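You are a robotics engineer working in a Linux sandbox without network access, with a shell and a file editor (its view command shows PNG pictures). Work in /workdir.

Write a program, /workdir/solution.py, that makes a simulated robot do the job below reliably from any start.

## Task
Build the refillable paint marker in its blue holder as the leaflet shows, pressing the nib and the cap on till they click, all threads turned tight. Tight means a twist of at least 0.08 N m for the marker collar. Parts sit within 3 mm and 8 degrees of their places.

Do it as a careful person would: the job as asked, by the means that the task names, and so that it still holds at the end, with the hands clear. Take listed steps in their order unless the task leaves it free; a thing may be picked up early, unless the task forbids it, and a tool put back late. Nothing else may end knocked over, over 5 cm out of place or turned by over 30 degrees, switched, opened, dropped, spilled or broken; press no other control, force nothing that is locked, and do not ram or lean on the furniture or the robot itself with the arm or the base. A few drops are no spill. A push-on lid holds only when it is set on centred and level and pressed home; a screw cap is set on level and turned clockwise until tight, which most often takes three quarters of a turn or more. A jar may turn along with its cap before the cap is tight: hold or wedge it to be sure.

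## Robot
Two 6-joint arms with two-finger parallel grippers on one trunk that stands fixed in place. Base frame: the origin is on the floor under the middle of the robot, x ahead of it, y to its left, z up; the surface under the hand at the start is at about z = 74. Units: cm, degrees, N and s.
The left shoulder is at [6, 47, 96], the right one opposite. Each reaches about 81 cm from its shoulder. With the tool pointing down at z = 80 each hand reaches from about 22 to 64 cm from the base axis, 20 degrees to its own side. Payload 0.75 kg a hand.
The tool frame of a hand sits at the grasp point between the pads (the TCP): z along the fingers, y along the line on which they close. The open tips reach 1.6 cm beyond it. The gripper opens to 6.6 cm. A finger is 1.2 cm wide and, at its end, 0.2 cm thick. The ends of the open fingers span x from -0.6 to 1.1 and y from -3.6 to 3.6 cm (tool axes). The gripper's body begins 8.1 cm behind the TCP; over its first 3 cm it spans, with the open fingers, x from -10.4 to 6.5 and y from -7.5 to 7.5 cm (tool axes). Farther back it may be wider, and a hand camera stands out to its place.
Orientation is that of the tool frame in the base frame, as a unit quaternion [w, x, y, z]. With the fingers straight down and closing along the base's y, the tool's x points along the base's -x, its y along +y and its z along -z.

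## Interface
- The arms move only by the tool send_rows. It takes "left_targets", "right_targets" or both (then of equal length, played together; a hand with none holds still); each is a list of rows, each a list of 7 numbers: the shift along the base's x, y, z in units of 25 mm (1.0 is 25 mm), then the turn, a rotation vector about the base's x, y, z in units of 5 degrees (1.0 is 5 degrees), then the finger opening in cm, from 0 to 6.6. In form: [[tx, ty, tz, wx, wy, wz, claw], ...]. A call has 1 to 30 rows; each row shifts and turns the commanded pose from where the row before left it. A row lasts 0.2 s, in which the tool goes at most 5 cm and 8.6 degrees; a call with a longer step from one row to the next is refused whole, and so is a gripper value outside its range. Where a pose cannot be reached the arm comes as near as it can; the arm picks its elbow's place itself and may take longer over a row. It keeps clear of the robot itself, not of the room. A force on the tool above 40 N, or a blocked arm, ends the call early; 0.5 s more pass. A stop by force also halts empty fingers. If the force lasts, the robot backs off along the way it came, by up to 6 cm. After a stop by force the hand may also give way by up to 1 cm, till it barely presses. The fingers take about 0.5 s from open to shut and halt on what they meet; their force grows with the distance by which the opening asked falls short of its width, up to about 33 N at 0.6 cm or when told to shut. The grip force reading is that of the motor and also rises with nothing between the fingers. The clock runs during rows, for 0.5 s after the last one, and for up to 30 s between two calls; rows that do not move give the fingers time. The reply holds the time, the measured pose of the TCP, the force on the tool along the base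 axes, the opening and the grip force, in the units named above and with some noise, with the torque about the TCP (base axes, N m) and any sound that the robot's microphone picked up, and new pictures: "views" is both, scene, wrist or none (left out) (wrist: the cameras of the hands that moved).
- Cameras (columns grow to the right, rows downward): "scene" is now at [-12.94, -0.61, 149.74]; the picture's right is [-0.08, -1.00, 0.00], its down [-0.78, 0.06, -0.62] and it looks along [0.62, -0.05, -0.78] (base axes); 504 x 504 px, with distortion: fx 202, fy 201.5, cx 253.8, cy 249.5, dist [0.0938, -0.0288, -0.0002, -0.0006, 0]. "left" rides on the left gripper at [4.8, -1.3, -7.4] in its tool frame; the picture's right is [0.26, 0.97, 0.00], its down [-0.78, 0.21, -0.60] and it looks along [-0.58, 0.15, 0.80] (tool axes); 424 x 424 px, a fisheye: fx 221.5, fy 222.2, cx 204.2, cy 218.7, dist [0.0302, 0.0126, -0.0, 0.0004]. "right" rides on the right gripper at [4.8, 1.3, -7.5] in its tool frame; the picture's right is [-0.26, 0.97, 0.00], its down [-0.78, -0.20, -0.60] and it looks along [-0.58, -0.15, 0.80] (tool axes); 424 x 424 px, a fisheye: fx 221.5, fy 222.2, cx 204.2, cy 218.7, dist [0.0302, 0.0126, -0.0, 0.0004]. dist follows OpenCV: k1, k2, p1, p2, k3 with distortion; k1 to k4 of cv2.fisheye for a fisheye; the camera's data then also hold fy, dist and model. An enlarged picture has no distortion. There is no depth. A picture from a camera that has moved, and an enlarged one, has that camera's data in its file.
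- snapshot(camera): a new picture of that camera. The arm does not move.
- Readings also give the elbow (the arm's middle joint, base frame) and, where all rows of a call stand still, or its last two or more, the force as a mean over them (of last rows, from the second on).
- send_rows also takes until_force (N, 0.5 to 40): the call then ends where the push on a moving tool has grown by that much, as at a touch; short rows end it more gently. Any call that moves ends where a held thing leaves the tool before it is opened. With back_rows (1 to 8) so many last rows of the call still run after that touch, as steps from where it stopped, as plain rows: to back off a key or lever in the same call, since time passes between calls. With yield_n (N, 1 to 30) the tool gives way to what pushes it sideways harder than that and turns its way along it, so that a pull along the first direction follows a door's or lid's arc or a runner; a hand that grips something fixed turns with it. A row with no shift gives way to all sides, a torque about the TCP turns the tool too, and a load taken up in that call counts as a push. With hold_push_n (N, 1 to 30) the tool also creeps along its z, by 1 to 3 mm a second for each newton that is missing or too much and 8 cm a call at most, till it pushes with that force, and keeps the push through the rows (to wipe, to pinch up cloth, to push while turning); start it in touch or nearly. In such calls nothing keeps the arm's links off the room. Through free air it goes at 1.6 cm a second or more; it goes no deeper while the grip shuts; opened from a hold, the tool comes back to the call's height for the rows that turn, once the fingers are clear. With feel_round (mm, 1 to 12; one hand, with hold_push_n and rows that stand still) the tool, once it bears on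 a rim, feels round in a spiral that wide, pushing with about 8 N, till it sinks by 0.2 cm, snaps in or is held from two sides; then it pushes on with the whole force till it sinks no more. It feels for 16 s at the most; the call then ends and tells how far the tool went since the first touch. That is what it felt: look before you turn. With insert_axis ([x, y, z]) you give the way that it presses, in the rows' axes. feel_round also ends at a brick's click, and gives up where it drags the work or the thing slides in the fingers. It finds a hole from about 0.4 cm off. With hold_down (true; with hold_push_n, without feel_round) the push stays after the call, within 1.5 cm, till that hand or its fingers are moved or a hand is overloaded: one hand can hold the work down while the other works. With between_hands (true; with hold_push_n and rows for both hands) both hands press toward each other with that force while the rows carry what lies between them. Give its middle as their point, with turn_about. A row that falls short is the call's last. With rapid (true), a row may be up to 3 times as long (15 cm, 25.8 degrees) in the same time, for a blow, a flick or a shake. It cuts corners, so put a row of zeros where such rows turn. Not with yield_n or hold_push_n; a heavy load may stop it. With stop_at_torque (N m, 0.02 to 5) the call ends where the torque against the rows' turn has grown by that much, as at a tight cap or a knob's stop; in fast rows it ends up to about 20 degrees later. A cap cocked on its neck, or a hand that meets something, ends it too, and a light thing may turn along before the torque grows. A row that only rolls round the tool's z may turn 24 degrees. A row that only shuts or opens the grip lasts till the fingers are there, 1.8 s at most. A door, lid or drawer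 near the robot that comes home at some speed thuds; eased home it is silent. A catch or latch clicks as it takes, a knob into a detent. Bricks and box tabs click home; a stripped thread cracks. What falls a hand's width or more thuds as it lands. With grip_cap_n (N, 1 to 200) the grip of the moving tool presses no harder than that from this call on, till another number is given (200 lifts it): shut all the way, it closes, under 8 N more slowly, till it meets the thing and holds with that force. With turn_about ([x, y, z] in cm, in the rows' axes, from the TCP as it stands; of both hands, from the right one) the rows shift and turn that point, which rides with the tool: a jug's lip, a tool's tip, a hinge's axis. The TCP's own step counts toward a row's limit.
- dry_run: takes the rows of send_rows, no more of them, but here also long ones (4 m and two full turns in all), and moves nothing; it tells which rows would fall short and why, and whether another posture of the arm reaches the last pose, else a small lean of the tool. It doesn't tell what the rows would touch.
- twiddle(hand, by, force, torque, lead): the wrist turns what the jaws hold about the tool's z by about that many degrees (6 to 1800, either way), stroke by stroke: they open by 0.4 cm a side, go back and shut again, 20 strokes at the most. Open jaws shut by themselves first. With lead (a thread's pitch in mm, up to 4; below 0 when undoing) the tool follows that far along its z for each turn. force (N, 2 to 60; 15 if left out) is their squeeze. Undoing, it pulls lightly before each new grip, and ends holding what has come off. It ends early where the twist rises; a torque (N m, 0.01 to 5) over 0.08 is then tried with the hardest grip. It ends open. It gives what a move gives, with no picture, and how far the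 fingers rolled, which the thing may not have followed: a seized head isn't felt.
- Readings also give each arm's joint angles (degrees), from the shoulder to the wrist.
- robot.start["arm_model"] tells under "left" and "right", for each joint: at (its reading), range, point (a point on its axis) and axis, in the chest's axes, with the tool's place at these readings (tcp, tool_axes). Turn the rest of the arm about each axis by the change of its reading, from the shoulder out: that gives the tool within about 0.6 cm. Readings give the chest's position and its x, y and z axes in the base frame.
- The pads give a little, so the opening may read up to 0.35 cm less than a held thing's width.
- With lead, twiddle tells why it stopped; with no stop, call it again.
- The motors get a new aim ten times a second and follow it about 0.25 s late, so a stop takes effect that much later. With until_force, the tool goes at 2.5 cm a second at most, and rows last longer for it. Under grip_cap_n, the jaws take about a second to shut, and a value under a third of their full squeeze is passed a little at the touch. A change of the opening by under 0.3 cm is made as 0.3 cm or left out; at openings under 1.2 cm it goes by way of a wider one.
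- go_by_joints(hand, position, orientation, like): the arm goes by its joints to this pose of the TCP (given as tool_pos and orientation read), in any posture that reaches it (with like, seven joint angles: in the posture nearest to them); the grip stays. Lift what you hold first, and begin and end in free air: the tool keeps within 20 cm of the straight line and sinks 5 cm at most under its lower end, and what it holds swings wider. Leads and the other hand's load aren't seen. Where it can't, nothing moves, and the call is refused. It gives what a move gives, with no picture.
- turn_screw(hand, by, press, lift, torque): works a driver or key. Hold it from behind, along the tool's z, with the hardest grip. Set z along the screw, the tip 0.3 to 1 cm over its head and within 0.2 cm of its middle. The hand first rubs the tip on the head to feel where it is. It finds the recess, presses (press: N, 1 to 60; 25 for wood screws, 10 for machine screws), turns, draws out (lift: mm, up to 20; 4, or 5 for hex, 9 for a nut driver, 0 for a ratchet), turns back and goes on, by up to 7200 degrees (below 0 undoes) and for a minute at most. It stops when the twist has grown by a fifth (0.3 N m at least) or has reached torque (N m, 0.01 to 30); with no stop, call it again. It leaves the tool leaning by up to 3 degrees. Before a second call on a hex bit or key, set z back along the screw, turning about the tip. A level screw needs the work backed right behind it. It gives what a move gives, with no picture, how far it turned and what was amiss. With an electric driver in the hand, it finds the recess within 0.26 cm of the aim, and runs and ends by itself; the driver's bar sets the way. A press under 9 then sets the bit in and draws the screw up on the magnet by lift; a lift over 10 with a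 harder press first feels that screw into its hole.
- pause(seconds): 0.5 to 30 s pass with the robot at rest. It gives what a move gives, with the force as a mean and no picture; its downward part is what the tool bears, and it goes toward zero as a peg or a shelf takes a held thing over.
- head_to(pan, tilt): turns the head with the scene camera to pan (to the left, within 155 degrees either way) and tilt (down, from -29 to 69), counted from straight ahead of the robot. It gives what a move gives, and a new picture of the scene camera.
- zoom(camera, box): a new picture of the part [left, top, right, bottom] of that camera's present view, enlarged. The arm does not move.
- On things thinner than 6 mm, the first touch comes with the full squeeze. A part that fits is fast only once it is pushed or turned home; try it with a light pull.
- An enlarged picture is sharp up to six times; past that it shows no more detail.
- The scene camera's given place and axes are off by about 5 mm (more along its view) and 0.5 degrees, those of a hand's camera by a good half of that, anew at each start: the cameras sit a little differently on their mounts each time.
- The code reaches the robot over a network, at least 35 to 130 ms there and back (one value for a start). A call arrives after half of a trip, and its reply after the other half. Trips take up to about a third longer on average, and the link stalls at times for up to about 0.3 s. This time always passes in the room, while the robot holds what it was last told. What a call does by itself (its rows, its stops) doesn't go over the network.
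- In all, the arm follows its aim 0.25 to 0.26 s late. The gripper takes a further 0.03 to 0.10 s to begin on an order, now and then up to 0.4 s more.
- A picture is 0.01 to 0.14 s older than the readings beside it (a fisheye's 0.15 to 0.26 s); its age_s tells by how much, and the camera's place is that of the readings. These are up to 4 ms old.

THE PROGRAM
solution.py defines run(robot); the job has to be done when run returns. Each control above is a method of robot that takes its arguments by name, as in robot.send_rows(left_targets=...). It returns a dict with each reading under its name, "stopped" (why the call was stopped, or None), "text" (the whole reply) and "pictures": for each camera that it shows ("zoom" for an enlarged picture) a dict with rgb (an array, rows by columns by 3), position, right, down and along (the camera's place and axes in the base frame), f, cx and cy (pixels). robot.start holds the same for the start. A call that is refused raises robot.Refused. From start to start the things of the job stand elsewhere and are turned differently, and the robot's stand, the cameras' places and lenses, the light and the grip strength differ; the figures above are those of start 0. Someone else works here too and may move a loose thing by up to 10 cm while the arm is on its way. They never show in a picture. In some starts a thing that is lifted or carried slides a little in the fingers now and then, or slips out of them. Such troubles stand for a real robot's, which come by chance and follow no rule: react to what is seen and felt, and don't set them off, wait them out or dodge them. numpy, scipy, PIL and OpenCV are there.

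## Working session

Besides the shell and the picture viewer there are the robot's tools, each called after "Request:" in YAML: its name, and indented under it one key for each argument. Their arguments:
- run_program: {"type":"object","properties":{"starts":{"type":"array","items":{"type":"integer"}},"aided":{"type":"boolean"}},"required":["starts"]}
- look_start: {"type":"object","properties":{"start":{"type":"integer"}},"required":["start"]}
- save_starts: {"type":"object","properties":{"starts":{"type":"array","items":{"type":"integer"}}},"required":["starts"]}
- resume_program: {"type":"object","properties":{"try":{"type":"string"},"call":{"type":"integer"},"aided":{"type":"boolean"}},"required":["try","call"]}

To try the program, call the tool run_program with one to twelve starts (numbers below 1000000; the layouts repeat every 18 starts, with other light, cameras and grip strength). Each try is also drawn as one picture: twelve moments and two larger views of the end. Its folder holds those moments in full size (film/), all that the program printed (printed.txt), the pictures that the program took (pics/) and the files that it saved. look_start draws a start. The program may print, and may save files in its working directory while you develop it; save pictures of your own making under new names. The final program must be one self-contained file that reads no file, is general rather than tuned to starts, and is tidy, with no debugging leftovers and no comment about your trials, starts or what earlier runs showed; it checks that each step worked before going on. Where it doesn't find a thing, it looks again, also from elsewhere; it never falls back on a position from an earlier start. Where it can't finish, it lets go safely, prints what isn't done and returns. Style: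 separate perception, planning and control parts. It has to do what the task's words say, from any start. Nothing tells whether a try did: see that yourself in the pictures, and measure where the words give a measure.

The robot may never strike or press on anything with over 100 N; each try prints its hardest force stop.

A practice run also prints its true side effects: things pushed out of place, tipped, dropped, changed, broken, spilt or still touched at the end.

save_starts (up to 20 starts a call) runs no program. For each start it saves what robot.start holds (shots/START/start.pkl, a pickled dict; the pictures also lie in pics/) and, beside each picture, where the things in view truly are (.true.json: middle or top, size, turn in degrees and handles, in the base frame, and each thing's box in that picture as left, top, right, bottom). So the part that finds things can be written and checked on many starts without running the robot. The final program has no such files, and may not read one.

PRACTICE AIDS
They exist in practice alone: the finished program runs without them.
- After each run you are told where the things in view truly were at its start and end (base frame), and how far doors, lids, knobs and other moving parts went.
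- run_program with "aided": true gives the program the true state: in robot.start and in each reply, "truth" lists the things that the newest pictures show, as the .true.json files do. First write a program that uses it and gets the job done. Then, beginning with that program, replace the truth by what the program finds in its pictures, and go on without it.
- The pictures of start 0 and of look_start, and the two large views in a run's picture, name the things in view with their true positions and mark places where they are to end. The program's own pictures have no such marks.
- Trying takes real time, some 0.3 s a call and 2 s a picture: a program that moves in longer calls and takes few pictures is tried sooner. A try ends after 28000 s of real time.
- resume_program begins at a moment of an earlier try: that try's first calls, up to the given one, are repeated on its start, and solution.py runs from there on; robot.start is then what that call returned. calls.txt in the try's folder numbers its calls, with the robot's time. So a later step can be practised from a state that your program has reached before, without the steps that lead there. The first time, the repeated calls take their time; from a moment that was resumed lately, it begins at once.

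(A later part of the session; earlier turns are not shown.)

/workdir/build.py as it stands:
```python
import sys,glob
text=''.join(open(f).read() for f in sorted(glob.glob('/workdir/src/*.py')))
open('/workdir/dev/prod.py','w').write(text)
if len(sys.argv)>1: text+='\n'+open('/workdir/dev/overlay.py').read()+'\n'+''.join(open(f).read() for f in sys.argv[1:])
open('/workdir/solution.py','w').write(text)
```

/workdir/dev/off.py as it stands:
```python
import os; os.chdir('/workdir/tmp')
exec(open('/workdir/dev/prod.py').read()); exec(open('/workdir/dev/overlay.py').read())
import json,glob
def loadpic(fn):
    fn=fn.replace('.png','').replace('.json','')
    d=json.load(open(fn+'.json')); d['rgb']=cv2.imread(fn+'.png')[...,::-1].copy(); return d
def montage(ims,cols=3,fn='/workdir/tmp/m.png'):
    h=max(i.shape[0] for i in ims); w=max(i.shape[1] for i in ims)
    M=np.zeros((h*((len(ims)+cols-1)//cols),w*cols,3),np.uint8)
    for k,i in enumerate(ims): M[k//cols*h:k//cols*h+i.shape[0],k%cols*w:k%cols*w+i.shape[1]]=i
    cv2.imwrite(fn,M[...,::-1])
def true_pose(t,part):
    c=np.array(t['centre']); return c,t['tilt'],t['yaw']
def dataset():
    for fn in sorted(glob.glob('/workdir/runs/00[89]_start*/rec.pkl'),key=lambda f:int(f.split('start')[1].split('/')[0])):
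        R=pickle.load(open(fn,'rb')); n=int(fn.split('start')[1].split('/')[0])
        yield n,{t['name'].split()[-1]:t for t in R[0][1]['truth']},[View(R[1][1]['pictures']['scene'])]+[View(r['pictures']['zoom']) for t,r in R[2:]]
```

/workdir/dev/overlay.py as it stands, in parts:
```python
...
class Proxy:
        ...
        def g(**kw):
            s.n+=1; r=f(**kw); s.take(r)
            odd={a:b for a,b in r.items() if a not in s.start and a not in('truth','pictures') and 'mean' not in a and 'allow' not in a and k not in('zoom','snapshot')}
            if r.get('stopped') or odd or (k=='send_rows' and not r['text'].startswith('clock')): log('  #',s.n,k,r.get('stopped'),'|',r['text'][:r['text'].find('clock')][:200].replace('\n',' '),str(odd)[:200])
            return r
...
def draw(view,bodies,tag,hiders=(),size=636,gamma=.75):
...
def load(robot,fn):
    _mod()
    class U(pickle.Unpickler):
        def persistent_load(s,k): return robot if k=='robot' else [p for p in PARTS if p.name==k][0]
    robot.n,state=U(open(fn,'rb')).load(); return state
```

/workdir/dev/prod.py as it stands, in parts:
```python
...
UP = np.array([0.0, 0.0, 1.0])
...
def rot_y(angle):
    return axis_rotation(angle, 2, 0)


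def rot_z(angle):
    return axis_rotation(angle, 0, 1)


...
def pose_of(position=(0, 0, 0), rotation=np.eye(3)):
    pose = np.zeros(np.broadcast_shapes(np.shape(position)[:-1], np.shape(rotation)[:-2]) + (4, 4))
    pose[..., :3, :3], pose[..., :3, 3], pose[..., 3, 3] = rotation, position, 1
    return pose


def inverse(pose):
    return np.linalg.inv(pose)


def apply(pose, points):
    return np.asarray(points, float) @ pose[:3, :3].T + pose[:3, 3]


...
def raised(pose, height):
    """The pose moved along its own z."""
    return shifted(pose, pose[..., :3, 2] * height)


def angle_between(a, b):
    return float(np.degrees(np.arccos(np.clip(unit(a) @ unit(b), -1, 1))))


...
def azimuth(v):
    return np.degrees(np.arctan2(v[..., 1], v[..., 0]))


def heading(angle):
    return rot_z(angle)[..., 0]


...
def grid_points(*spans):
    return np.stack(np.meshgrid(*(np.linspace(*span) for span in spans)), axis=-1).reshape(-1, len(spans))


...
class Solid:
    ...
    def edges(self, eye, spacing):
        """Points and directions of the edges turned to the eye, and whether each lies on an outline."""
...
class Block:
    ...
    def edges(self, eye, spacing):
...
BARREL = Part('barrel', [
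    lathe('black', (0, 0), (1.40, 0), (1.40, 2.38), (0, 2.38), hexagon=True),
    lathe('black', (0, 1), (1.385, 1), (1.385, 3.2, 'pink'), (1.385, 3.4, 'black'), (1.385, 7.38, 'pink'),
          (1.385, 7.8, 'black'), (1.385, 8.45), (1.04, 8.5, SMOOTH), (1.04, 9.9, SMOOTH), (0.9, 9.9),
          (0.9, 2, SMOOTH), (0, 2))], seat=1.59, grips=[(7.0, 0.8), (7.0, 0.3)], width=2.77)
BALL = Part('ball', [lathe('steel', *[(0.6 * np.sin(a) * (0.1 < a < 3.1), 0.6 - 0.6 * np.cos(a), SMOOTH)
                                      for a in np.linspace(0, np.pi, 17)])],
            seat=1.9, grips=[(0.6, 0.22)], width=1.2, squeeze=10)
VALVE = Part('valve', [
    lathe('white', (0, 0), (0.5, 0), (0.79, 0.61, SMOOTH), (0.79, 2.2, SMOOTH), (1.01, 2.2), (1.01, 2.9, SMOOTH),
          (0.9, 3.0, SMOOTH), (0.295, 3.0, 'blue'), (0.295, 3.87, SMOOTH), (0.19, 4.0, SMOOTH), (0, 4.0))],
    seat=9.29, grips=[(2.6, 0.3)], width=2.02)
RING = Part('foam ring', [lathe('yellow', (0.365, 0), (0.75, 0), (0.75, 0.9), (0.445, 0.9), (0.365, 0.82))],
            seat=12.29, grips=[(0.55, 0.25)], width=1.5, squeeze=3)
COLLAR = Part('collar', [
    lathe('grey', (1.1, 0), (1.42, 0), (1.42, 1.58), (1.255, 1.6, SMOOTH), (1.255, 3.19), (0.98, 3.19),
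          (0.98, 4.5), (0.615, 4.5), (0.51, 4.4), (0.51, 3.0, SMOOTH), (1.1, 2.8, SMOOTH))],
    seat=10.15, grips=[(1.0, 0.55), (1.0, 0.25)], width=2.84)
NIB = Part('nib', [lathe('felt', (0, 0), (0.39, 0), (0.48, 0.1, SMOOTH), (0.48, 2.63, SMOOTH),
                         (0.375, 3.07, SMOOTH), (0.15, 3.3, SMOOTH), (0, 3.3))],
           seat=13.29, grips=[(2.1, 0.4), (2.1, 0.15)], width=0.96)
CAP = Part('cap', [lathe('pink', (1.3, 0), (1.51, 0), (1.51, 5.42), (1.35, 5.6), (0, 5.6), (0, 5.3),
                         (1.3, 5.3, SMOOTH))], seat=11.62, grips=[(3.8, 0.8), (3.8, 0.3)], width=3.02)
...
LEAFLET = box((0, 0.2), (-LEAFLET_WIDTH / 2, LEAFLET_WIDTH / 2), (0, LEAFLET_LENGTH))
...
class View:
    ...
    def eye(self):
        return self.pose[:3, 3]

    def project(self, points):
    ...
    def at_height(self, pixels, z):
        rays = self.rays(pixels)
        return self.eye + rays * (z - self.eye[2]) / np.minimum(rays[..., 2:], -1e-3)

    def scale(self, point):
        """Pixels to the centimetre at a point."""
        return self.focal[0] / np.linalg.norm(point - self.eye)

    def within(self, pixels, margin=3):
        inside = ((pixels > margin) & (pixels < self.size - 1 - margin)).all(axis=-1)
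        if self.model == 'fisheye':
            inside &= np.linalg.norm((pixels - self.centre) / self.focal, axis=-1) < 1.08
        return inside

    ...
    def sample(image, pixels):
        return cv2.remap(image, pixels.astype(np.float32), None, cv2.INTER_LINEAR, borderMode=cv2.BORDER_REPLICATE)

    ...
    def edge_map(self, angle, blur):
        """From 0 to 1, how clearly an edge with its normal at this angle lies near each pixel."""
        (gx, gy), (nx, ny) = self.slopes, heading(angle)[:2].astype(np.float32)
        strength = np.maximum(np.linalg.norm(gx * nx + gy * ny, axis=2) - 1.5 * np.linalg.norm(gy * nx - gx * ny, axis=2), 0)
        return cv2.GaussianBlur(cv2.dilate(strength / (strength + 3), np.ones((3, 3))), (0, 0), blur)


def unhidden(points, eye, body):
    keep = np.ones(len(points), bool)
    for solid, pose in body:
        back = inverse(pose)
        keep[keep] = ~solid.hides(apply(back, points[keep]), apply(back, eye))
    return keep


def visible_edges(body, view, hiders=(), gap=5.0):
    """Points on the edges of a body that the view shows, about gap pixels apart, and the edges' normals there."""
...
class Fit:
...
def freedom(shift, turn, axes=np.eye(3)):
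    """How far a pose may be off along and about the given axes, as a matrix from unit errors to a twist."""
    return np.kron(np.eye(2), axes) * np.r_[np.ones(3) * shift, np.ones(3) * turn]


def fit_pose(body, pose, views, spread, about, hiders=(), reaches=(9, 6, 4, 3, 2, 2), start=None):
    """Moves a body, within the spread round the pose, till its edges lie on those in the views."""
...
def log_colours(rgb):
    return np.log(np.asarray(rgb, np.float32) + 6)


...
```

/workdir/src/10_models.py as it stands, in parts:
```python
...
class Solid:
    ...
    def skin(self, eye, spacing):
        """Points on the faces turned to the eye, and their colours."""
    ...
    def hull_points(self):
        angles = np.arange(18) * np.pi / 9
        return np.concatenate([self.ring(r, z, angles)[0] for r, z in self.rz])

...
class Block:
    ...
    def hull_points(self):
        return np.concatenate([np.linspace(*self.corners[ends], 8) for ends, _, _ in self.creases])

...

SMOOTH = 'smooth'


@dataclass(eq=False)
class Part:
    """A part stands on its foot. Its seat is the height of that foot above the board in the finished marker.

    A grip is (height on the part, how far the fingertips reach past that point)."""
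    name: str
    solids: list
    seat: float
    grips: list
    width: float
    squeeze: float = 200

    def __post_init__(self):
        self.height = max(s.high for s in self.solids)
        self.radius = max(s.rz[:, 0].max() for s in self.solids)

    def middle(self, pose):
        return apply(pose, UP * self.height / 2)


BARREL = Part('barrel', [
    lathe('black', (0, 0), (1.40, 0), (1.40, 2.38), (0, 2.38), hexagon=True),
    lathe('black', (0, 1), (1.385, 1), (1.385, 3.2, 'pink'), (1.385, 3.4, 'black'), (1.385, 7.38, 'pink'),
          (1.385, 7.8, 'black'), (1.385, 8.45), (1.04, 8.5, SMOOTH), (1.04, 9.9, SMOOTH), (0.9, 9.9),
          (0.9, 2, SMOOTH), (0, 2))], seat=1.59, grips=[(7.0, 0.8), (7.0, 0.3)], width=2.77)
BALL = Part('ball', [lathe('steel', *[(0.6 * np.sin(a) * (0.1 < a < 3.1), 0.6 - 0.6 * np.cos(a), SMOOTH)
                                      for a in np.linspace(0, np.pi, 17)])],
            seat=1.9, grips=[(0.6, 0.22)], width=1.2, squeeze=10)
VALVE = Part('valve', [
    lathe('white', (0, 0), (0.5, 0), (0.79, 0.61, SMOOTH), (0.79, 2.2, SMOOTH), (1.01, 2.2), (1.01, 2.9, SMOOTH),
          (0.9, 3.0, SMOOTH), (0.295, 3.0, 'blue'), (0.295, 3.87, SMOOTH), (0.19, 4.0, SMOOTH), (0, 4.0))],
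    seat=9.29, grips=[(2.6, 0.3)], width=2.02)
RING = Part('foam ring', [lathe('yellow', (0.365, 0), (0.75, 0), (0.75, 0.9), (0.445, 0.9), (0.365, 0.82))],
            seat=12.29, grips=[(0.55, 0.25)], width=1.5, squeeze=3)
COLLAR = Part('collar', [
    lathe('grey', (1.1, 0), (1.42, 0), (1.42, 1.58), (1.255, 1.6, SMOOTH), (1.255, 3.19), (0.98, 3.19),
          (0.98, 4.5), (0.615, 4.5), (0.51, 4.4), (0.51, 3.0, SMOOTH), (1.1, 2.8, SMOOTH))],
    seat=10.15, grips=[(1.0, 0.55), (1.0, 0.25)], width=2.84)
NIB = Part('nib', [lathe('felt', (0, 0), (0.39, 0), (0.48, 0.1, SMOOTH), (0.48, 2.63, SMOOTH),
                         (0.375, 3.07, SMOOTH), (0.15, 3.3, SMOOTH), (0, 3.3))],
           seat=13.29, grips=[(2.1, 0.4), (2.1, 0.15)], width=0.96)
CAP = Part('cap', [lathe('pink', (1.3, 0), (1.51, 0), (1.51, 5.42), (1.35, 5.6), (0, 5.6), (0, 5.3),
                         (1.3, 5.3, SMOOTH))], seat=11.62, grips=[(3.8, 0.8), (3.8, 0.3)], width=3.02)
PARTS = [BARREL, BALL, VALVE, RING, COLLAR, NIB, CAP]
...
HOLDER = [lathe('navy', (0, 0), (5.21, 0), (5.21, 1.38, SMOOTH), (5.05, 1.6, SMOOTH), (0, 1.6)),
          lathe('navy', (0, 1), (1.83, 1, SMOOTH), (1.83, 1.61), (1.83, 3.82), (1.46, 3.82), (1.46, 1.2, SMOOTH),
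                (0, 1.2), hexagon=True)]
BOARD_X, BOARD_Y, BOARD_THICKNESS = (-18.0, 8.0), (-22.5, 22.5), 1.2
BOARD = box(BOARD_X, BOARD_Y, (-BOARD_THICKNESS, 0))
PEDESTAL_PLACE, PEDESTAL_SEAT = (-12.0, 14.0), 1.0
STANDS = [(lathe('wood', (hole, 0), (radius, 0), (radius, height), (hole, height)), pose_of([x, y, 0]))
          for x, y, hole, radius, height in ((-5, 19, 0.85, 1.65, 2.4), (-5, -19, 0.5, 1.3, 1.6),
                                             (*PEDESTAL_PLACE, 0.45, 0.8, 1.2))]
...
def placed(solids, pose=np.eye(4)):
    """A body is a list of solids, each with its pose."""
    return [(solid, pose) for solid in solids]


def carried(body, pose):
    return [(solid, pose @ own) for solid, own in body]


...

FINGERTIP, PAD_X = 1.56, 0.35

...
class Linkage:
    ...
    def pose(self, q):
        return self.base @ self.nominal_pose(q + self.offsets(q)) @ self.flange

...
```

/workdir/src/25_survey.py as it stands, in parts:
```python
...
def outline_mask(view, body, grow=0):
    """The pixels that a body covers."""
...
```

View /workdir/tmp/m.png

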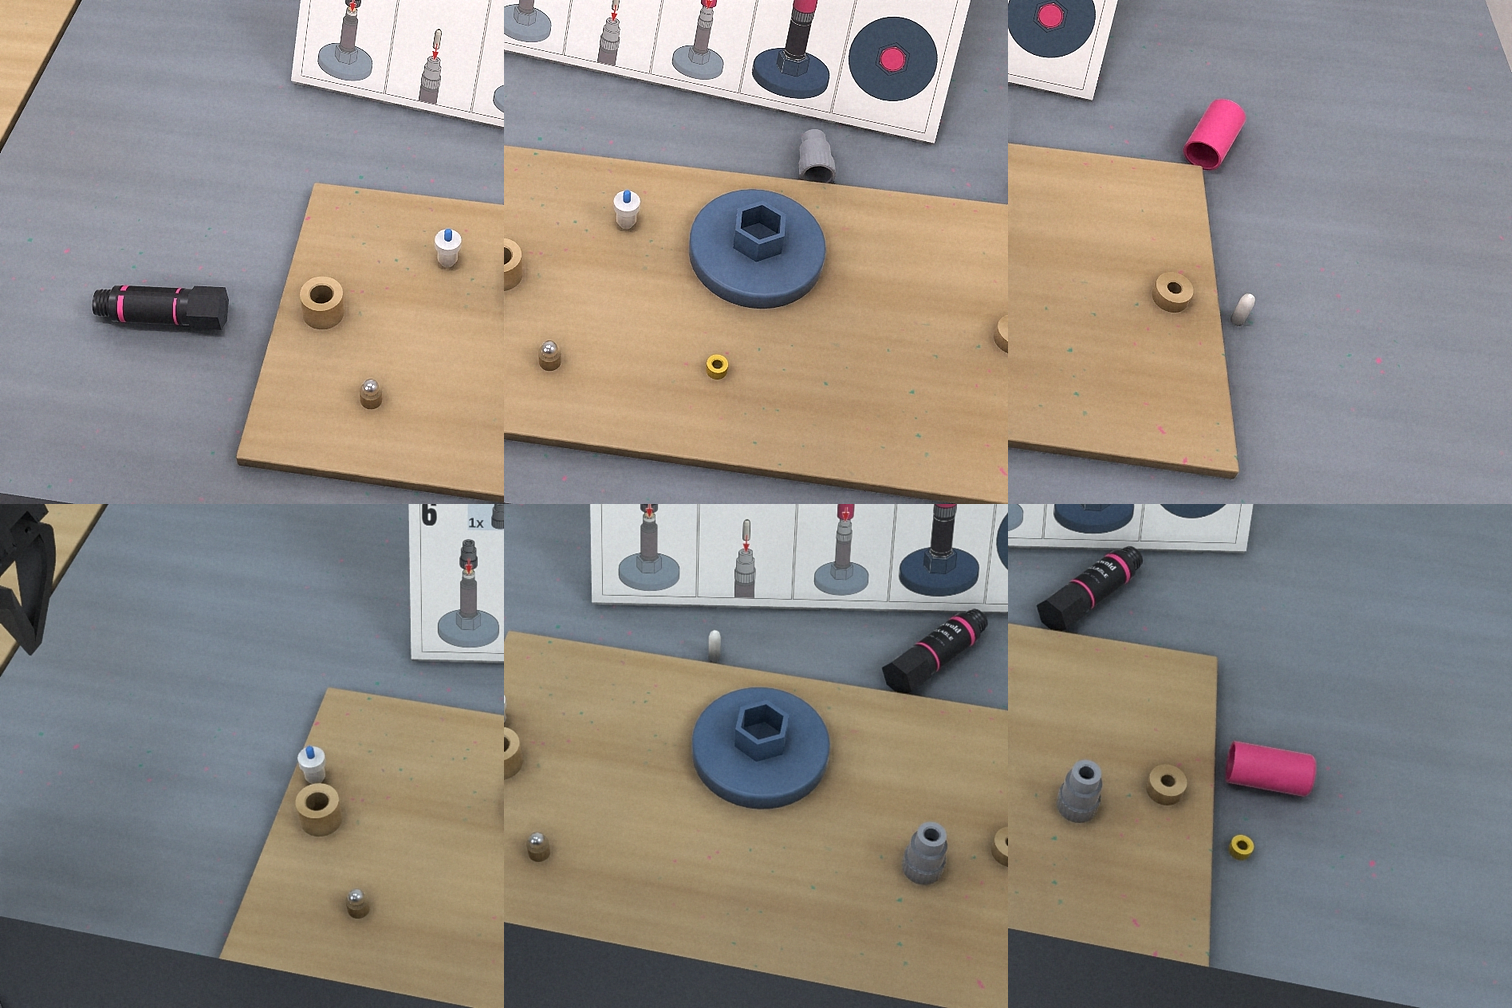

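```bash
cd /workdir; python3 - <<'E'
s=open('src/10_models.py').read()
a=s.index("@dataclass\nclass Scene:"); b=s.index("FINGERTIP, PAD_X =")
s=s[:a]+'''@dataclass
class Scene:
    """What is known of the things on the table. Loose parts have poses in the room, fitted ones in the holder."""
    board: np.ndarray
    holder: np.ndarray
    leaflet: np.ndarray = None
    loose: dict = field(default_factory=dict)
    fitted: dict = field(default_factory=dict)

    @property
    def table(self):
        return self.board[2, 3] - BOARD_THICKNESS

    def on_board(self, points):
        x, y, _ = np.moveaxis(apply(inverse(self.board), points), -1, 0)
        return (x > BOARD_X[0]) & (x < BOARD_X[1]) & (y > BOARD_Y[0]) & (y < BOARD_Y[1])

    def floor(self, points):
        """The height at which a thing rests at these points."""
        def near(pose, radius):
            return np.linalg.norm((points - pose[:3, 3])[..., :2], axis=-1) < radius

        return (self.table + BOARD_THICKNESS * self.on_board(points) + HOLDER[0].high * near(self.holder, HOLDER[0].radius)
                + PEDESTAL_SEAT * near(self.board @ STANDS[-1][1], STANDS[-1][0].radius))

    def marker(self):
        """The holder with what has been built in it, in the holder's frame."""
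        return placed(HOLDER) + [pair for part, pose in self.fitted.items() for pair in placed(part.solids, pose)]

    def fixtures(self):
        """The body of the board with its stands and of the marker."""
        return carried(placed([BOARD]) + STANDS, self.board) + carried(self.marker(), self.holder)

    def loose_bodies(self, but=None):
        return [pair for part, pose in self.loose.items() if part is not but for pair in placed(part.solids, pose)]

    def seat(self, part):
        return raised(self.holder, part.seat)


'''+s[b:]
s=s.replace('''        self.radius = max(s.rz[:, 0].max() for s in self.solids)

    def middle(self, pose):
        return apply(pose, UP * self.height / 2)
''','''        self.radius = max(s.rz[:, 0].max() for s in self.solids)
        self.hull = np.concatenate([s.hull_points() for s in self.solids])

    def middle(self, pose):
        return apply(pose, UP * self.height / 2)

    def resting(self, rotation, place):
        """The pose in which the part, turned like this, rests on a floor with its middle over the place."""
        offset = -rotation[:, 2] * self.height / 2
        return pose_of(place + np.r_[offset[:2], -(self.hull @ rotation[2]).min()], rotation)
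''')
s=s.replace('''SMOOTH = 'smooth'

''','''SMOOTH = 'smooth'


def lying(direction):
    """The turn of a part that lies on its side with its top toward this direction."""
    return rot_z(direction) @ rot_y(90) @ rot_z(30)

''')
s=s.replace("""(0.9, 9.9),
          (0.9, 2, SMOOTH)""","""(0.9, 9.9),
          (0.9, 2, SMOOTH)""")
s=s.replace("""(0.51, 4.4), (0.51, 3.0, SMOOTH), (1.1, 2.8, SMOOTH))]""","""(0.51, 4.4, 'dark grey'), (0.51, 3.0, SMOOTH), (1.1, 2.8, SMOOTH))]""")
s=s.replace("""(0, 5.6), (0, 5.3),
""","""(0, 5.6), (0, 5.3, 'dark pink'),
""")
s=s.replace("""(0.445, 0.9), (0.365, 0.82))]""","""(0.445, 0.9), (0.365, 0.82, 'dark yellow'))]""")
open('src/10_models.py','w').write(s)
E
cat > tmp/c.py <<'E'
exec(open('/workdir/dev/off.py').read())
B={b[0]:b[1:] for b in pickle.load(open('boards.pkl','rb'))}
stats={}; ims=[]; out={}
for n,T,V in dataset():
    H,fix,L=B[n]
    for v in V: v.pose=fix@v.pose
    off=H[:3,3]-(np.array(T['holder']['centre'])-[0,0,1.9]); S=Scene(H,H,L)
    wood=np.median(log_colours(V[0].sample(V[0].rgb,V[0].project(apply(H,grid_points((-12,6,10),(-21,21,20),(0,0,1))))[None])[0]),axis=0)
    for p in PARTS:
        t=T.get(p.name.split()[-1])
        if t is None: print(n,'no',p.name); continue
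        c=np.array(t['centre'])+off; v=min(V[1:],key=lambda v:np.abs(v.project(c)-252).max()); body=placed(p.solids)
        Rs=[np.eye(3)] if t['tilt']<20 or t['tilt']>160 else [lying(a) for a in range(0,360,10)]
        fs=[fit_pose(body,p.resting(R,np.r_[c[:2],S.floor(c)]),[v],freedom([.5,.5,.05],[1,1,8]),c,reaches=(5,3,2,2)) for R in Rs]
        f=max(fs,key=lambda f:f.match); out[n,p.name]=f.pose
        if len(Rs)>1: print(n,p.name,round(f.match,2),round(azimuth(f.pose[:3,2])),t['yaw'],t['tilt'],np.array([x.match for x in fs])[(np.argmax([x.match for x in fs])+18)%36])
        col=log_colours(cv2.GaussianBlur(v.rgb,(0,0),.7))-wood; ti=np.stack([col.mean(-1),col[...,0]-col[...,1],col[...,2]-col[...,1]],-1)
        for s in p.solids:
            pts,lab=s.skin(apply(inverse(f.pose),v.eye),.2); pts=apply(f.pose,pts); k=unhidden(pts,v.eye,carried(body,f.pose))
            x=v.sample(ti,v.project(pts[k])[None])[0]
            for l in set(lab[k]): stats.setdefault((p.name,l),[]).append(x[lab[k]==l])
    v=V[2]; col=log_colours(cv2.GaussianBlur(v.rgb,(0,0),.7))-wood; ti=np.stack([col.mean(-1),col[...,0]-col[...,1],col[...,2]-col[...,1]],-1)
    stats.setdefault(('holder','navy'),[]).append(v.sample(ti,v.project(apply(H,heading(np.arange(0,360,10.))*4+UP*1.6))[None])[0])
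    stats.setdefault(('board','wood'),[]).append(v.sample(ti,v.project(apply(H,heading(np.arange(0,360,10.))*7))[None])[0])
    v=V[3]; col=log_colours(cv2.GaussianBlur(v.rgb,(0,0),.7))-wood; ti=np.stack([col.mean(-1),col[...,0]-col[...,1],col[...,2]-col[...,1]],-1)
    stats.setdefault(('mat','mat'),[]).append(v.sample(ti,v.project(apply(H,grid_points((-8,10,8),(-32,-26,4),(-1.2,-1.2,1))))[None])[0])
for k,x in sorted(stats.items()):
    a=np.concatenate(x); print(k,len(a),np.median(a,0),(np.percentile(a,90,0)-np.percentile(a,10,0))/2.56,np.std([np.median(y,0) for y in x],0))
pickle.dump(out,open('poses.pkl','wb'))
E
python3 build.py dev/e3.py; python3 tmp/c.py
```

```text
2 barrel 0.35 88 -177.0 93 0.28187919463087246
2 collar 0.51 7 95.0 93 0.24210526315789474
2 cap 0.81 -27 -119.0 89 0.7611940298507462
4 collar 0.55 -94 -5.0 97 0.25
8 collar 0.57 20 -75.0 94 0.21875
8 no nib
9 valve 0.63 97 -128.0 82 0.26
9 cap 0.8 -8 85.0 89 0.4264705882352941
11 barrel 0.65 -37 -127.0 90 0.30612244897959184
11 cap 0.83 -91 -1.0 90 0.7534246575342466
13 cap 0.87 -92 -3.0 90 0.7846153846153846
14 barrel 0.61 94 -86.0 90 0.24836601307189543
15 valve 0.6 1 98.0 82 0.41304347826086957
16 cap 0.7 -90 -180.0 89 0.6461538461538462
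('ball', np.str_('steel')) 904 [-0.14 -0.06  0.12] [0.28 0.07 0.12] [0.12 0.04 0.07]
('barrel', np.str_('black')) 11843 [-1.37 -0.1   0.26] [0.3  0.1  0.14] [0.13 0.07 0.14]
('barrel', np.str_('pink')) 624 [-0.47  0.69  0.64] [0.23 0.11 0.08] [0.09 0.04 0.03]
('board', 'wood') 612 [-0.01 -0.   -0.02] [0.06 0.01 0.01] [0.02 0.   0.01]
('cap', np.str_('dark pink')) 352 [-1.32  1.21  0.89] [0.41 0.24 0.14] [0.31 0.21 0.12]
('cap', np.str_('pink')) 8251 [-0.27  0.85  0.72] [0.25 0.06 0.06] [0.14 0.01 0.03]
('collar', np.str_('dark grey')) 591 [-1.17 -0.18  0.32] [0.34 0.03 0.02] [0.13 0.02 0.01]
('collar', np.str_('grey')) 5493 [-0.34 -0.15  0.28] [0.29 0.04 0.04] [0.21 0.02 0.01]
('foam ring', np.str_('dark yellow')) 190 [-1.11  0.07 -0.9 ] [0.3  0.03 0.21] [0.28 0.03 0.1 ]
('foam ring', np.str_('yellow')) 1272 [-0.09 -0.   -0.57] [0.33 0.04 0.15] [0.1  0.01 0.04]
('holder', 'navy') 612 [-0.29 -0.38  0.49] [0.03 0.01 0.01] [0.02 0.01 0.01]
('mat', 'mat') 544 [-0.06 -0.22  0.31] [0.05 0.01 0.01] [0.04 0.01 0.01]
('nib', np.str_('felt')) 1183 [ 0.01 -0.12  0.21] [0.34 0.03 0.04] [0.08 0.02 0.02]
('valve', np.str_('blue')) 248 [-0.25 -0.6   0.67] [0.18 0.13 0.08] [0.1  0.05 0.03]
('valve', np.str_('white')) 2270 [ 0.29 -0.15  0.25] [0.27 0.04 0.05] [0.1  0.01 0.02]
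```

```bash
cd /workdir; cat >> src/25_survey.py <<'E'


# Brightness, red over green and blue over green, as logarithms and against the board's wood, with their spreads.
COLOURS = {'black': ((-1.4, -0.13, 0.28), (0.5, 0.2, 0.25)), 'pink': ((-0.35, 0.8, 0.7), (0.5, 0.25, 0.2)),
           'white': ((0.3, -0.15, 0.25), (0.4, 0.09, 0.11)), 'blue': ((-0.25, -0.62, 0.68), (0.45, 0.22, 0.2)),
           'yellow': ((-0.1, 0.0, -0.65), (0.5, 0.12, 0.25)), 'grey': ((-0.35, -0.15, 0.28), (0.45, 0.07, 0.09)),
           'felt': ((0.05, -0.12, 0.21), (0.45, 0.07, 0.09)), 'steel': ((-0.1, -0.09, 0.16), (0.5, 0.1, 0.12)),
           'navy': ((-0.45, -0.38, 0.49), (0.45, 0.09, 0.1)), 'dark pink': ((-1.4, 1.1, 0.85), (0.45, 0.4, 0.3)),
           'dark grey': ((-1.25, -0.18, 0.32), (0.45, 0.1, 0.12)), 'dark yellow': ((-1.1, 0.07, -0.85), (0.6, 0.15, 0.4))}
STANCES = [np.eye(3), rot_y(180)] + [lying(direction) for direction in range(0, 360, 15)]


def wood_colour(view, board):
    pixels = view.project(apply(board, grid_points((-14, 6, 11), (-21, 21, 22), (0, 0, 1))))
    colours = log_colours(view.sample(view.rgb, pixels[view.within(pixels)][None])[0])
    warmth = colours[:, 0] - colours[:, 2]
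    return np.median(colours[warmth >= np.median(warmth)], axis=0)


def likeness(colours, wood, name):
    """From 0 to 1, how well the picture's colours suit the named one."""
    red, green, blue = np.moveaxis(log_colours(colours) - wood, -1, 0)
    mean, spread = np.array(COLOURS[name], np.float32)
    return np.exp(-0.5 * (((np.stack([(red + green + blue) / 3, red - green, blue - green], axis=-1) - mean)
                           / spread) ** 2).sum(axis=-1))


def visible_skin(body, view, hiders=(), gap=4.0):
    """The pixels at which a body's faces show, and the names of their colours."""
    found = []
    for solid, pose in body:
        points, names = solid.skin(apply(inverse(pose), view.eye), gap / view.scale(pose[:3, 3]))
        found.append((apply(pose, points), names))
    points, names = (np.concatenate(x) for x in zip(*found))
    keep = view.within(view.project(points)) & unhidden(points, view.eye, list(body) + list(hiders))
    return view.project(points[keep]), names[keep]


def colour_match(body, view, wood, hiders=()):
    """From 0 to 1, how well the view shows a body's colours; each colour counts by the root of its area."""
    pixels, names = visible_skin(body, view, hiders)
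    if not len(pixels):
        return 0.0
    colours = view.sample(view.rgb, pixels[None])[0]
    kinds, counts = np.unique(names, return_counts=True)
    return float(np.average([likeness(colours[names == name], wood, name).mean() for name in kinds], weights=counts ** 0.5))


class Search:
    """Looks for parts in one view, first by spots of their colours and then by their shapes in every stance."""

    def __init__(self, view, wood, scene, hiders=()):
        self.view, self.wood, self.scene, self.hiders = view, wood, scene, list(hiders)
        self.smooth = cv2.GaussianBlur(view.rgb, (0, 0), 0.8)
        self.edges = np.array([view.edge_map(22.5 * b, 1.2) for b in range(8)])
        pixels = grid_points(*[(0, view.size - 1, view.size)] * 2).reshape(view.size, view.size, 2)
        self.ground = view.at_height(pixels, scene.table + 1.5)
        x, y, _ = np.moveaxis(apply(inverse(scene.board), self.ground), -1, 0)
        self.free = (x > -30) & (x < 25) & (np.abs(y) < 45) & view.within(pixels)
        for body in (self.hiders, placed([LEAFLET], scene.leaflet) if scene.leaflet is not None else []):
            self.free &= ~outline_mask(view, body, 2)
        board = outline_mask(view, placed([BOARD], scene.board)).astype(np.uint8)
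        rim = cv2.morphologyEx(board, cv2.MORPH_GRADIENT, np.ones((7, 7))) > 0
        self.busy = cv2.dilate(self.edges.max(axis=0) ** 2 * ~rim * self.free, np.ones((5, 5)))

    def spots(self, part, known, count):
        """Pixels round which the part's colours are thickest."""
        names = {name for solid in part.solids for name in solid.colours}
        evidence = np.max([likeness(self.smooth, self.wood, name) for name in names], axis=0) * self.busy \
            * ~outline_mask(self.view, known, 2)
        radius = (part.radius * part.height) ** 0.5 * self.view.scale(np.median(self.ground[self.free], axis=0))
        evidence = cv2.GaussianBlur(evidence.astype(np.float32), (0, 0), 0.6 * radius)
        peaks = np.argwhere((evidence == cv2.dilate(evidence, np.ones((9, 9)))) & (evidence > 0.02))
        return peaks[np.argsort(-evidence[tuple(peaks.T)])][:count, ::-1]

    def set_down(self, part, rotation, pixel):
        """The poses in which the part rests with its middle seen at this pixel."""
        above = part.middle(part.resting(rotation, np.zeros(3)))[2]
        levels = self.scene.table + np.cumsum([0, BOARD_THICKNESS, PEDESTAL_SEAT, HOLDER[0].high - PEDESTAL_SEAT])
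        places = np.array([self.view.at_height(pixel, level + above) - UP * above for level in levels])
        misfit = np.abs(self.scene.floor(places) - levels) - 1e-3 * levels
        return part.resting(rotation, places[misfit.argmin()])

    def slide(self, part, rotation, pixel, likes):
        """The best place near a pixel for the part in one stance, with a rough score."""
        view, pose = self.view, self.set_down(part, rotation, pixel)
        body = placed(part.solids, pose)
        points, normals = visible_edges(body, view, gap=4)
        skin, names = visible_skin(body, view, gap=6 if part.height > 4 else 3)
        if len(points) < 8 or len(skin) < 3:
            return 0.0, pose
        reach = int(min(0.3 * part.height + 0.4, 2.5) * view.scale(pose[:3, 3]) / 1.5)
        shifts = grid_points(*[(-1.5 * reach, 1.5 * reach, 2 * reach + 1)] * 2)

        def mean_of(maps, layers, pixels):
            x, y = np.clip((pixels + shifts[:, None]).round().astype(int), 0, view.size - 1).transpose(2, 0, 1)
            return maps[layers, y, x].mean(axis=1)

        score = mean_of(self.edges, np.round(azimuth(normals) / 22.5).astype(int) % 8, view.project(points)) \
            * (0.2 + mean_of(np.array(list(likes.values())), [list(likes).index(name) for name in names], skin))
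        return score.max(), self.set_down(part, rotation, pixel + shifts[score.argmax()])

    def find(self, part, spots=4):
        """The likeliest pose of a part, with a match from 0 to 1."""
        fixtures, others = self.scene.fixtures(), self.scene.loose_bodies(part)
        known = fixtures[1:] + others
        likes = {name: likeness(self.smooth, self.wood, name) * ~outline_mask(self.view, known)
                 for name in {name for solid in part.solids for name in solid.colours}}
        rough = [self.slide(part, rotation, pixel, likes) for pixel in self.spots(part, known, spots)
                 for rotation in STANCES[:1 if part is BALL else None]] if self.free.any() else []
        best = Fit(None, 0.0)
        for _, pose in sorted(rough, key=lambda r: -r[0])[:6]:
            for start in variants(part, pose):
                fit = fit_pose(placed(part.solids), start, [self.view], freedom([0.3, 0.3, 0.05], [2, 2, 8]),
                               part.middle(pose), fixtures + others, reaches=(4, 3, 2, 2))
                fit.match *= colour_match(placed(part.solids, fit.pose), self.view, self.wood, fixtures + others)
                best = max(best, fit, key=lambda f: f.match)
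        return best


def variants(part, pose):
    """Poses that look much like this one: the barrel's flats may face other ways."""
    return [pose @ pose_of(rotation=rot_z(a)) for a in ((0, 20, 40) if part is BARREL and abs(pose[2, 2]) > 0.7 else (0,))]
E
cat > tmp/d.py <<'E'
exec(open('/workdir/dev/off.py').read())
B={b[0]:b[1:] for b in pickle.load(open('boards.pkl','rb'))}
P=pickle.load(open('poses.pkl','rb'))
only=[int(a) for a in sys.argv[1:]]
for n,T,V in dataset():
    if only and n not in only: continue
    H,fix,L=B[n]; t0=time.time()
    for v in V: v.pose=fix@v.pose
    S=Scene(H,H,L); wood=wood_colour(V[0],H); ss=[Search(v,wood,S) for v in V[1:]]; line=f'{n:2d}'
    for p in (CAP,BARREL,RING,VALVE,COLLAR,NIB,BALL):
        fs=sorted((s.find(p) for s in ss),key=lambda f:-f.match); f=fs[0]; S.loose[p]=f.pose
        o=[g.match for g in fs if g.pose is not None and np.linalg.norm(p.middle(g.pose)-p.middle(f.pose))>2]+[0]
        tr=P.get((n,p.name),f.pose)
        line+=f' | {p.name[:4]} {f.match:.2f}/{o[0]:.2f} {np.linalg.norm(p.middle(tr)-p.middle(f.pose)):.1f} {angle_between(tr[:3,2],f.pose[:3,2]):3.0f}'
    print(line,round(time.time()-t0),flush=True)
E
python3 build.py dev/e3.py; (python3 tmp/d.py 0 1 2 3 4 5 6 7 8 > tmp/o1.txt 2>&1 &  python3 tmp/d.py 9 11 12 13 14 15 16 17 > tmp/o2.txt 2>&1; wait); cat tmp/o1.txt tmp/o2.txt
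```

```text
 0 | cap 0.72/0.03 0.0   0 | barr 0.43/0.09 0.0   0 | foam 0.51/0.01 0.0 180 | valv 0.71/0.21 0.0   0 | coll 0.53/0.09 0.0   0 | nib 0.52/0.28 0.0   0 | ball 0.15/0.14 6.2   0 22
 1 | cap 0.75/0.04 0.0   0 | barr 0.45/0.02 0.0   0 | foam 0.48/0.01 0.0 180 | valv 0.72/0.23 0.0   0 | coll 0.33/0.12 40.6  90 | nib 0.44/0.28 1.5  90 | ball 0.11/0.11 6.9   0 21
 2 | cap 0.57/0.02 0.0   0 | barr 0.23/0.17 0.0   1 | foam 0.53/0.01 0.0 180 | valv 0.63/0.31 0.0   0 | coll 0.36/0.34 52.5  94 | nib 0.48/0.44 0.0   0 | ball 0.16/0.14 35.9   0 22
 3 | cap 0.68/0.00 0.0   0 | barr 0.45/0.02 0.0   0 | foam 0.54/0.01 0.0 180 | valv 0.62/0.21 0.0   0 | coll 0.52/0.15 0.0   0 | nib 0.50/0.32 0.0   0 | ball 0.16/0.10 35.9   0 24
 4 | cap 0.74/0.04 0.0   0 | barr 0.39/0.02 0.0   0 | foam 0.58/0.01 0.0 180 | valv 0.62/0.24 0.0   0 | coll 0.43/0.27 52.1  19 | nib 0.52/0.26 0.2 180 | ball 0.12/0.11 9.3   0 20
 5 | cap 0.70/0.03 0.0   0 | barr 0.45/0.11 0.0   0 | foam 0.62/0.00 0.0 180 | valv 0.71/0.20 0.0   0 | coll 0.55/0.16 0.0   0 | nib 0.65/0.11 0.0   0 | ball 0.13/0.11 36.4   0 23
 6 | cap 0.71/0.00 0.0   0 | barr 0.42/0.07 0.0   0 | foam 0.60/0.00 0.0 180 | valv 0.59/0.53 0.0   0 | coll 0.54/0.22 0.0   0 | nib 0.41/0.26 0.0   0 | ball 0.15/0.12 9.7   0 21
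 7 | cap 0.71/0.00 0.0   0 | barr 0.38/0.20 0.0   0 | foam 0.63/0.00 0.0 180 | valv 0.69/0.25 0.0   0 | coll 0.50/0.13 0.0   0 | nib 0.57/0.24 0.0   1 | ball 0.15/0.14 9.8   0 24
 8 | cap 0.75/0.03 0.0   0 | barr 0.49/0.02 0.0   0 | foam 0.67/0.01 0.0 180 | valv 0.67/0.27 0.0   0 | coll 0.32/0.10 0.0   0 | nib 0.55/0.24 0.0   0 | ball 0.12/0.12 9.6   0 22
 9 | cap 0.53/0.03 0.0   0 | barr 0.40/0.12 0.0   0 | foam 0.52/0.01 0.0 180 | valv 0.48/0.21 0.0   2 | coll 0.51/0.12 0.0   0 | nib 0.52/0.31 0.0   0 | ball 0.15/0.12 44.1   0 23
11 | cap 0.62/0.03 0.0 179 | barr 0.46/0.12 0.0   0 | foam 0.54/0.00 0.0 180 | valv 0.59/0.24 0.0   0 | coll 0.55/0.25 0.0   0 | nib 0.42/0.34 0.0   0 | ball 0.13/0.12 36.0   0 24
12 | cap 0.61/0.04 0.0   0 | barr 0.46/0.06 0.0   0 | foam 0.63/0.00 0.4 180 | valv 0.41/0.26 1.7   0 | coll 0.50/0.10 0.0   0 | nib 0.65/0.46 3.4  90 | ball 0.14/0.13 41.8   0 20
13 | cap 0.60/0.04 0.0 180 | barr 0.44/0.18 0.0   0 | foam 0.58/0.01 0.0 180 | valv 0.62/0.00 0.0   0 | coll 0.61/0.21 0.0   0 | nib 0.59/0.58 35.1   1 | ball 0.27/0.07 9.4   0 21
14 | cap 0.68/0.03 0.0   0 | barr 0.42/0.21 0.0   0 | foam 0.47/0.00 0.0 180 | valv 0.62/0.21 0.0   0 | coll 0.49/0.07 0.0   0 | nib 0.50/0.22 2.6  90 | ball 0.16/0.10 9.2   0 23
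15 | cap 0.75/0.00 0.0   0 | barr 0.43/0.17 0.0   0 | foam 0.61/0.00 0.0 180 | valv 0.40/0.00 0.0   1 | coll 0.61/0.30 0.0   0 | nib 0.59/0.09 0.2 180 | ball 0.12/0.12 9.3   0 26
16 | cap 0.58/0.03 0.1 178 | barr 0.42/0.18 0.0   0 | foam 0.56/0.00 0.0 180 | valv 0.65/0.60 0.0   0 | coll 0.58/0.24 0.0   0 | nib 0.62/0.27 3.1  90 | ball 0.12/0.11 9.6   0 23
17 | cap 0.73/0.04 0.0   0 | barr 0.46/0.04 0.0   0 | foam 0.58/0.01 0.0 180 | valv 0.50/0.24 0.0   0 | coll 0.52/0.32 0.0   0 | nib 0.51/0.27 0.0   0 | ball 0.18/0.17 17.9   0 22
```

```bash
cd /workdir; cat > tmp/e.py <<'E'
exec(open('/workdir/dev/off.py').read())
B={b[0]:b[1:] for b in pickle.load(open('boards.pkl','rb'))}
P=pickle.load(open('poses.pkl','rb'))
want={1:['collar','nib'],2:['collar','barrel'],4:['collar'],6:['valve'],12:['nib'],13:['nib'],14:['nib'],16:['nib','valve']}
ims=[]
for n,T,V in dataset():
    if n not in want: continue
    H,fix,L=B[n]; t0=time.time()
    for v in V: v.pose=fix@v.pose
    S=Scene(H,H,L); wood=wood_colour(V[0],H); ss=[Search(v,wood,S) for v in V[1:]]; line=f'{n:2d}'
    for p in (CAP,BARREL,RING,VALVE,COLLAR,NIB):
        if p.name not in want[n]: S.loose[p]=P[n,p.name]; continue
        fs=sorted(((s.find(p),s) for s in ss),key=lambda f:-f[0].match); f,s=fs[0]; S.loose[p]=f.pose
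        if n in (6,16) and p is VALVE: f,s=[(g,s) for g,s in fs if np.linalg.norm(g.pose[:3,3]-f.pose[:3,3])>2][0]
        im=draw(s.view,[placed(p.solids,f.pose)],None,size=1512); u=np.clip(s.view.project(p.middle(f.pose))*3,200,1312).astype(int)
        im=im[u[1]-200:u[1]+200,u[0]-200:u[0]+200].copy(); cv2.putText(im,f'{n} {p.name} {f.match:.2f}',(4,18),0,.6,(255,255,0),2); ims.append(im)
montage(ims,4)
E
python3 tmp/e.py
```

```text
(no output)
```

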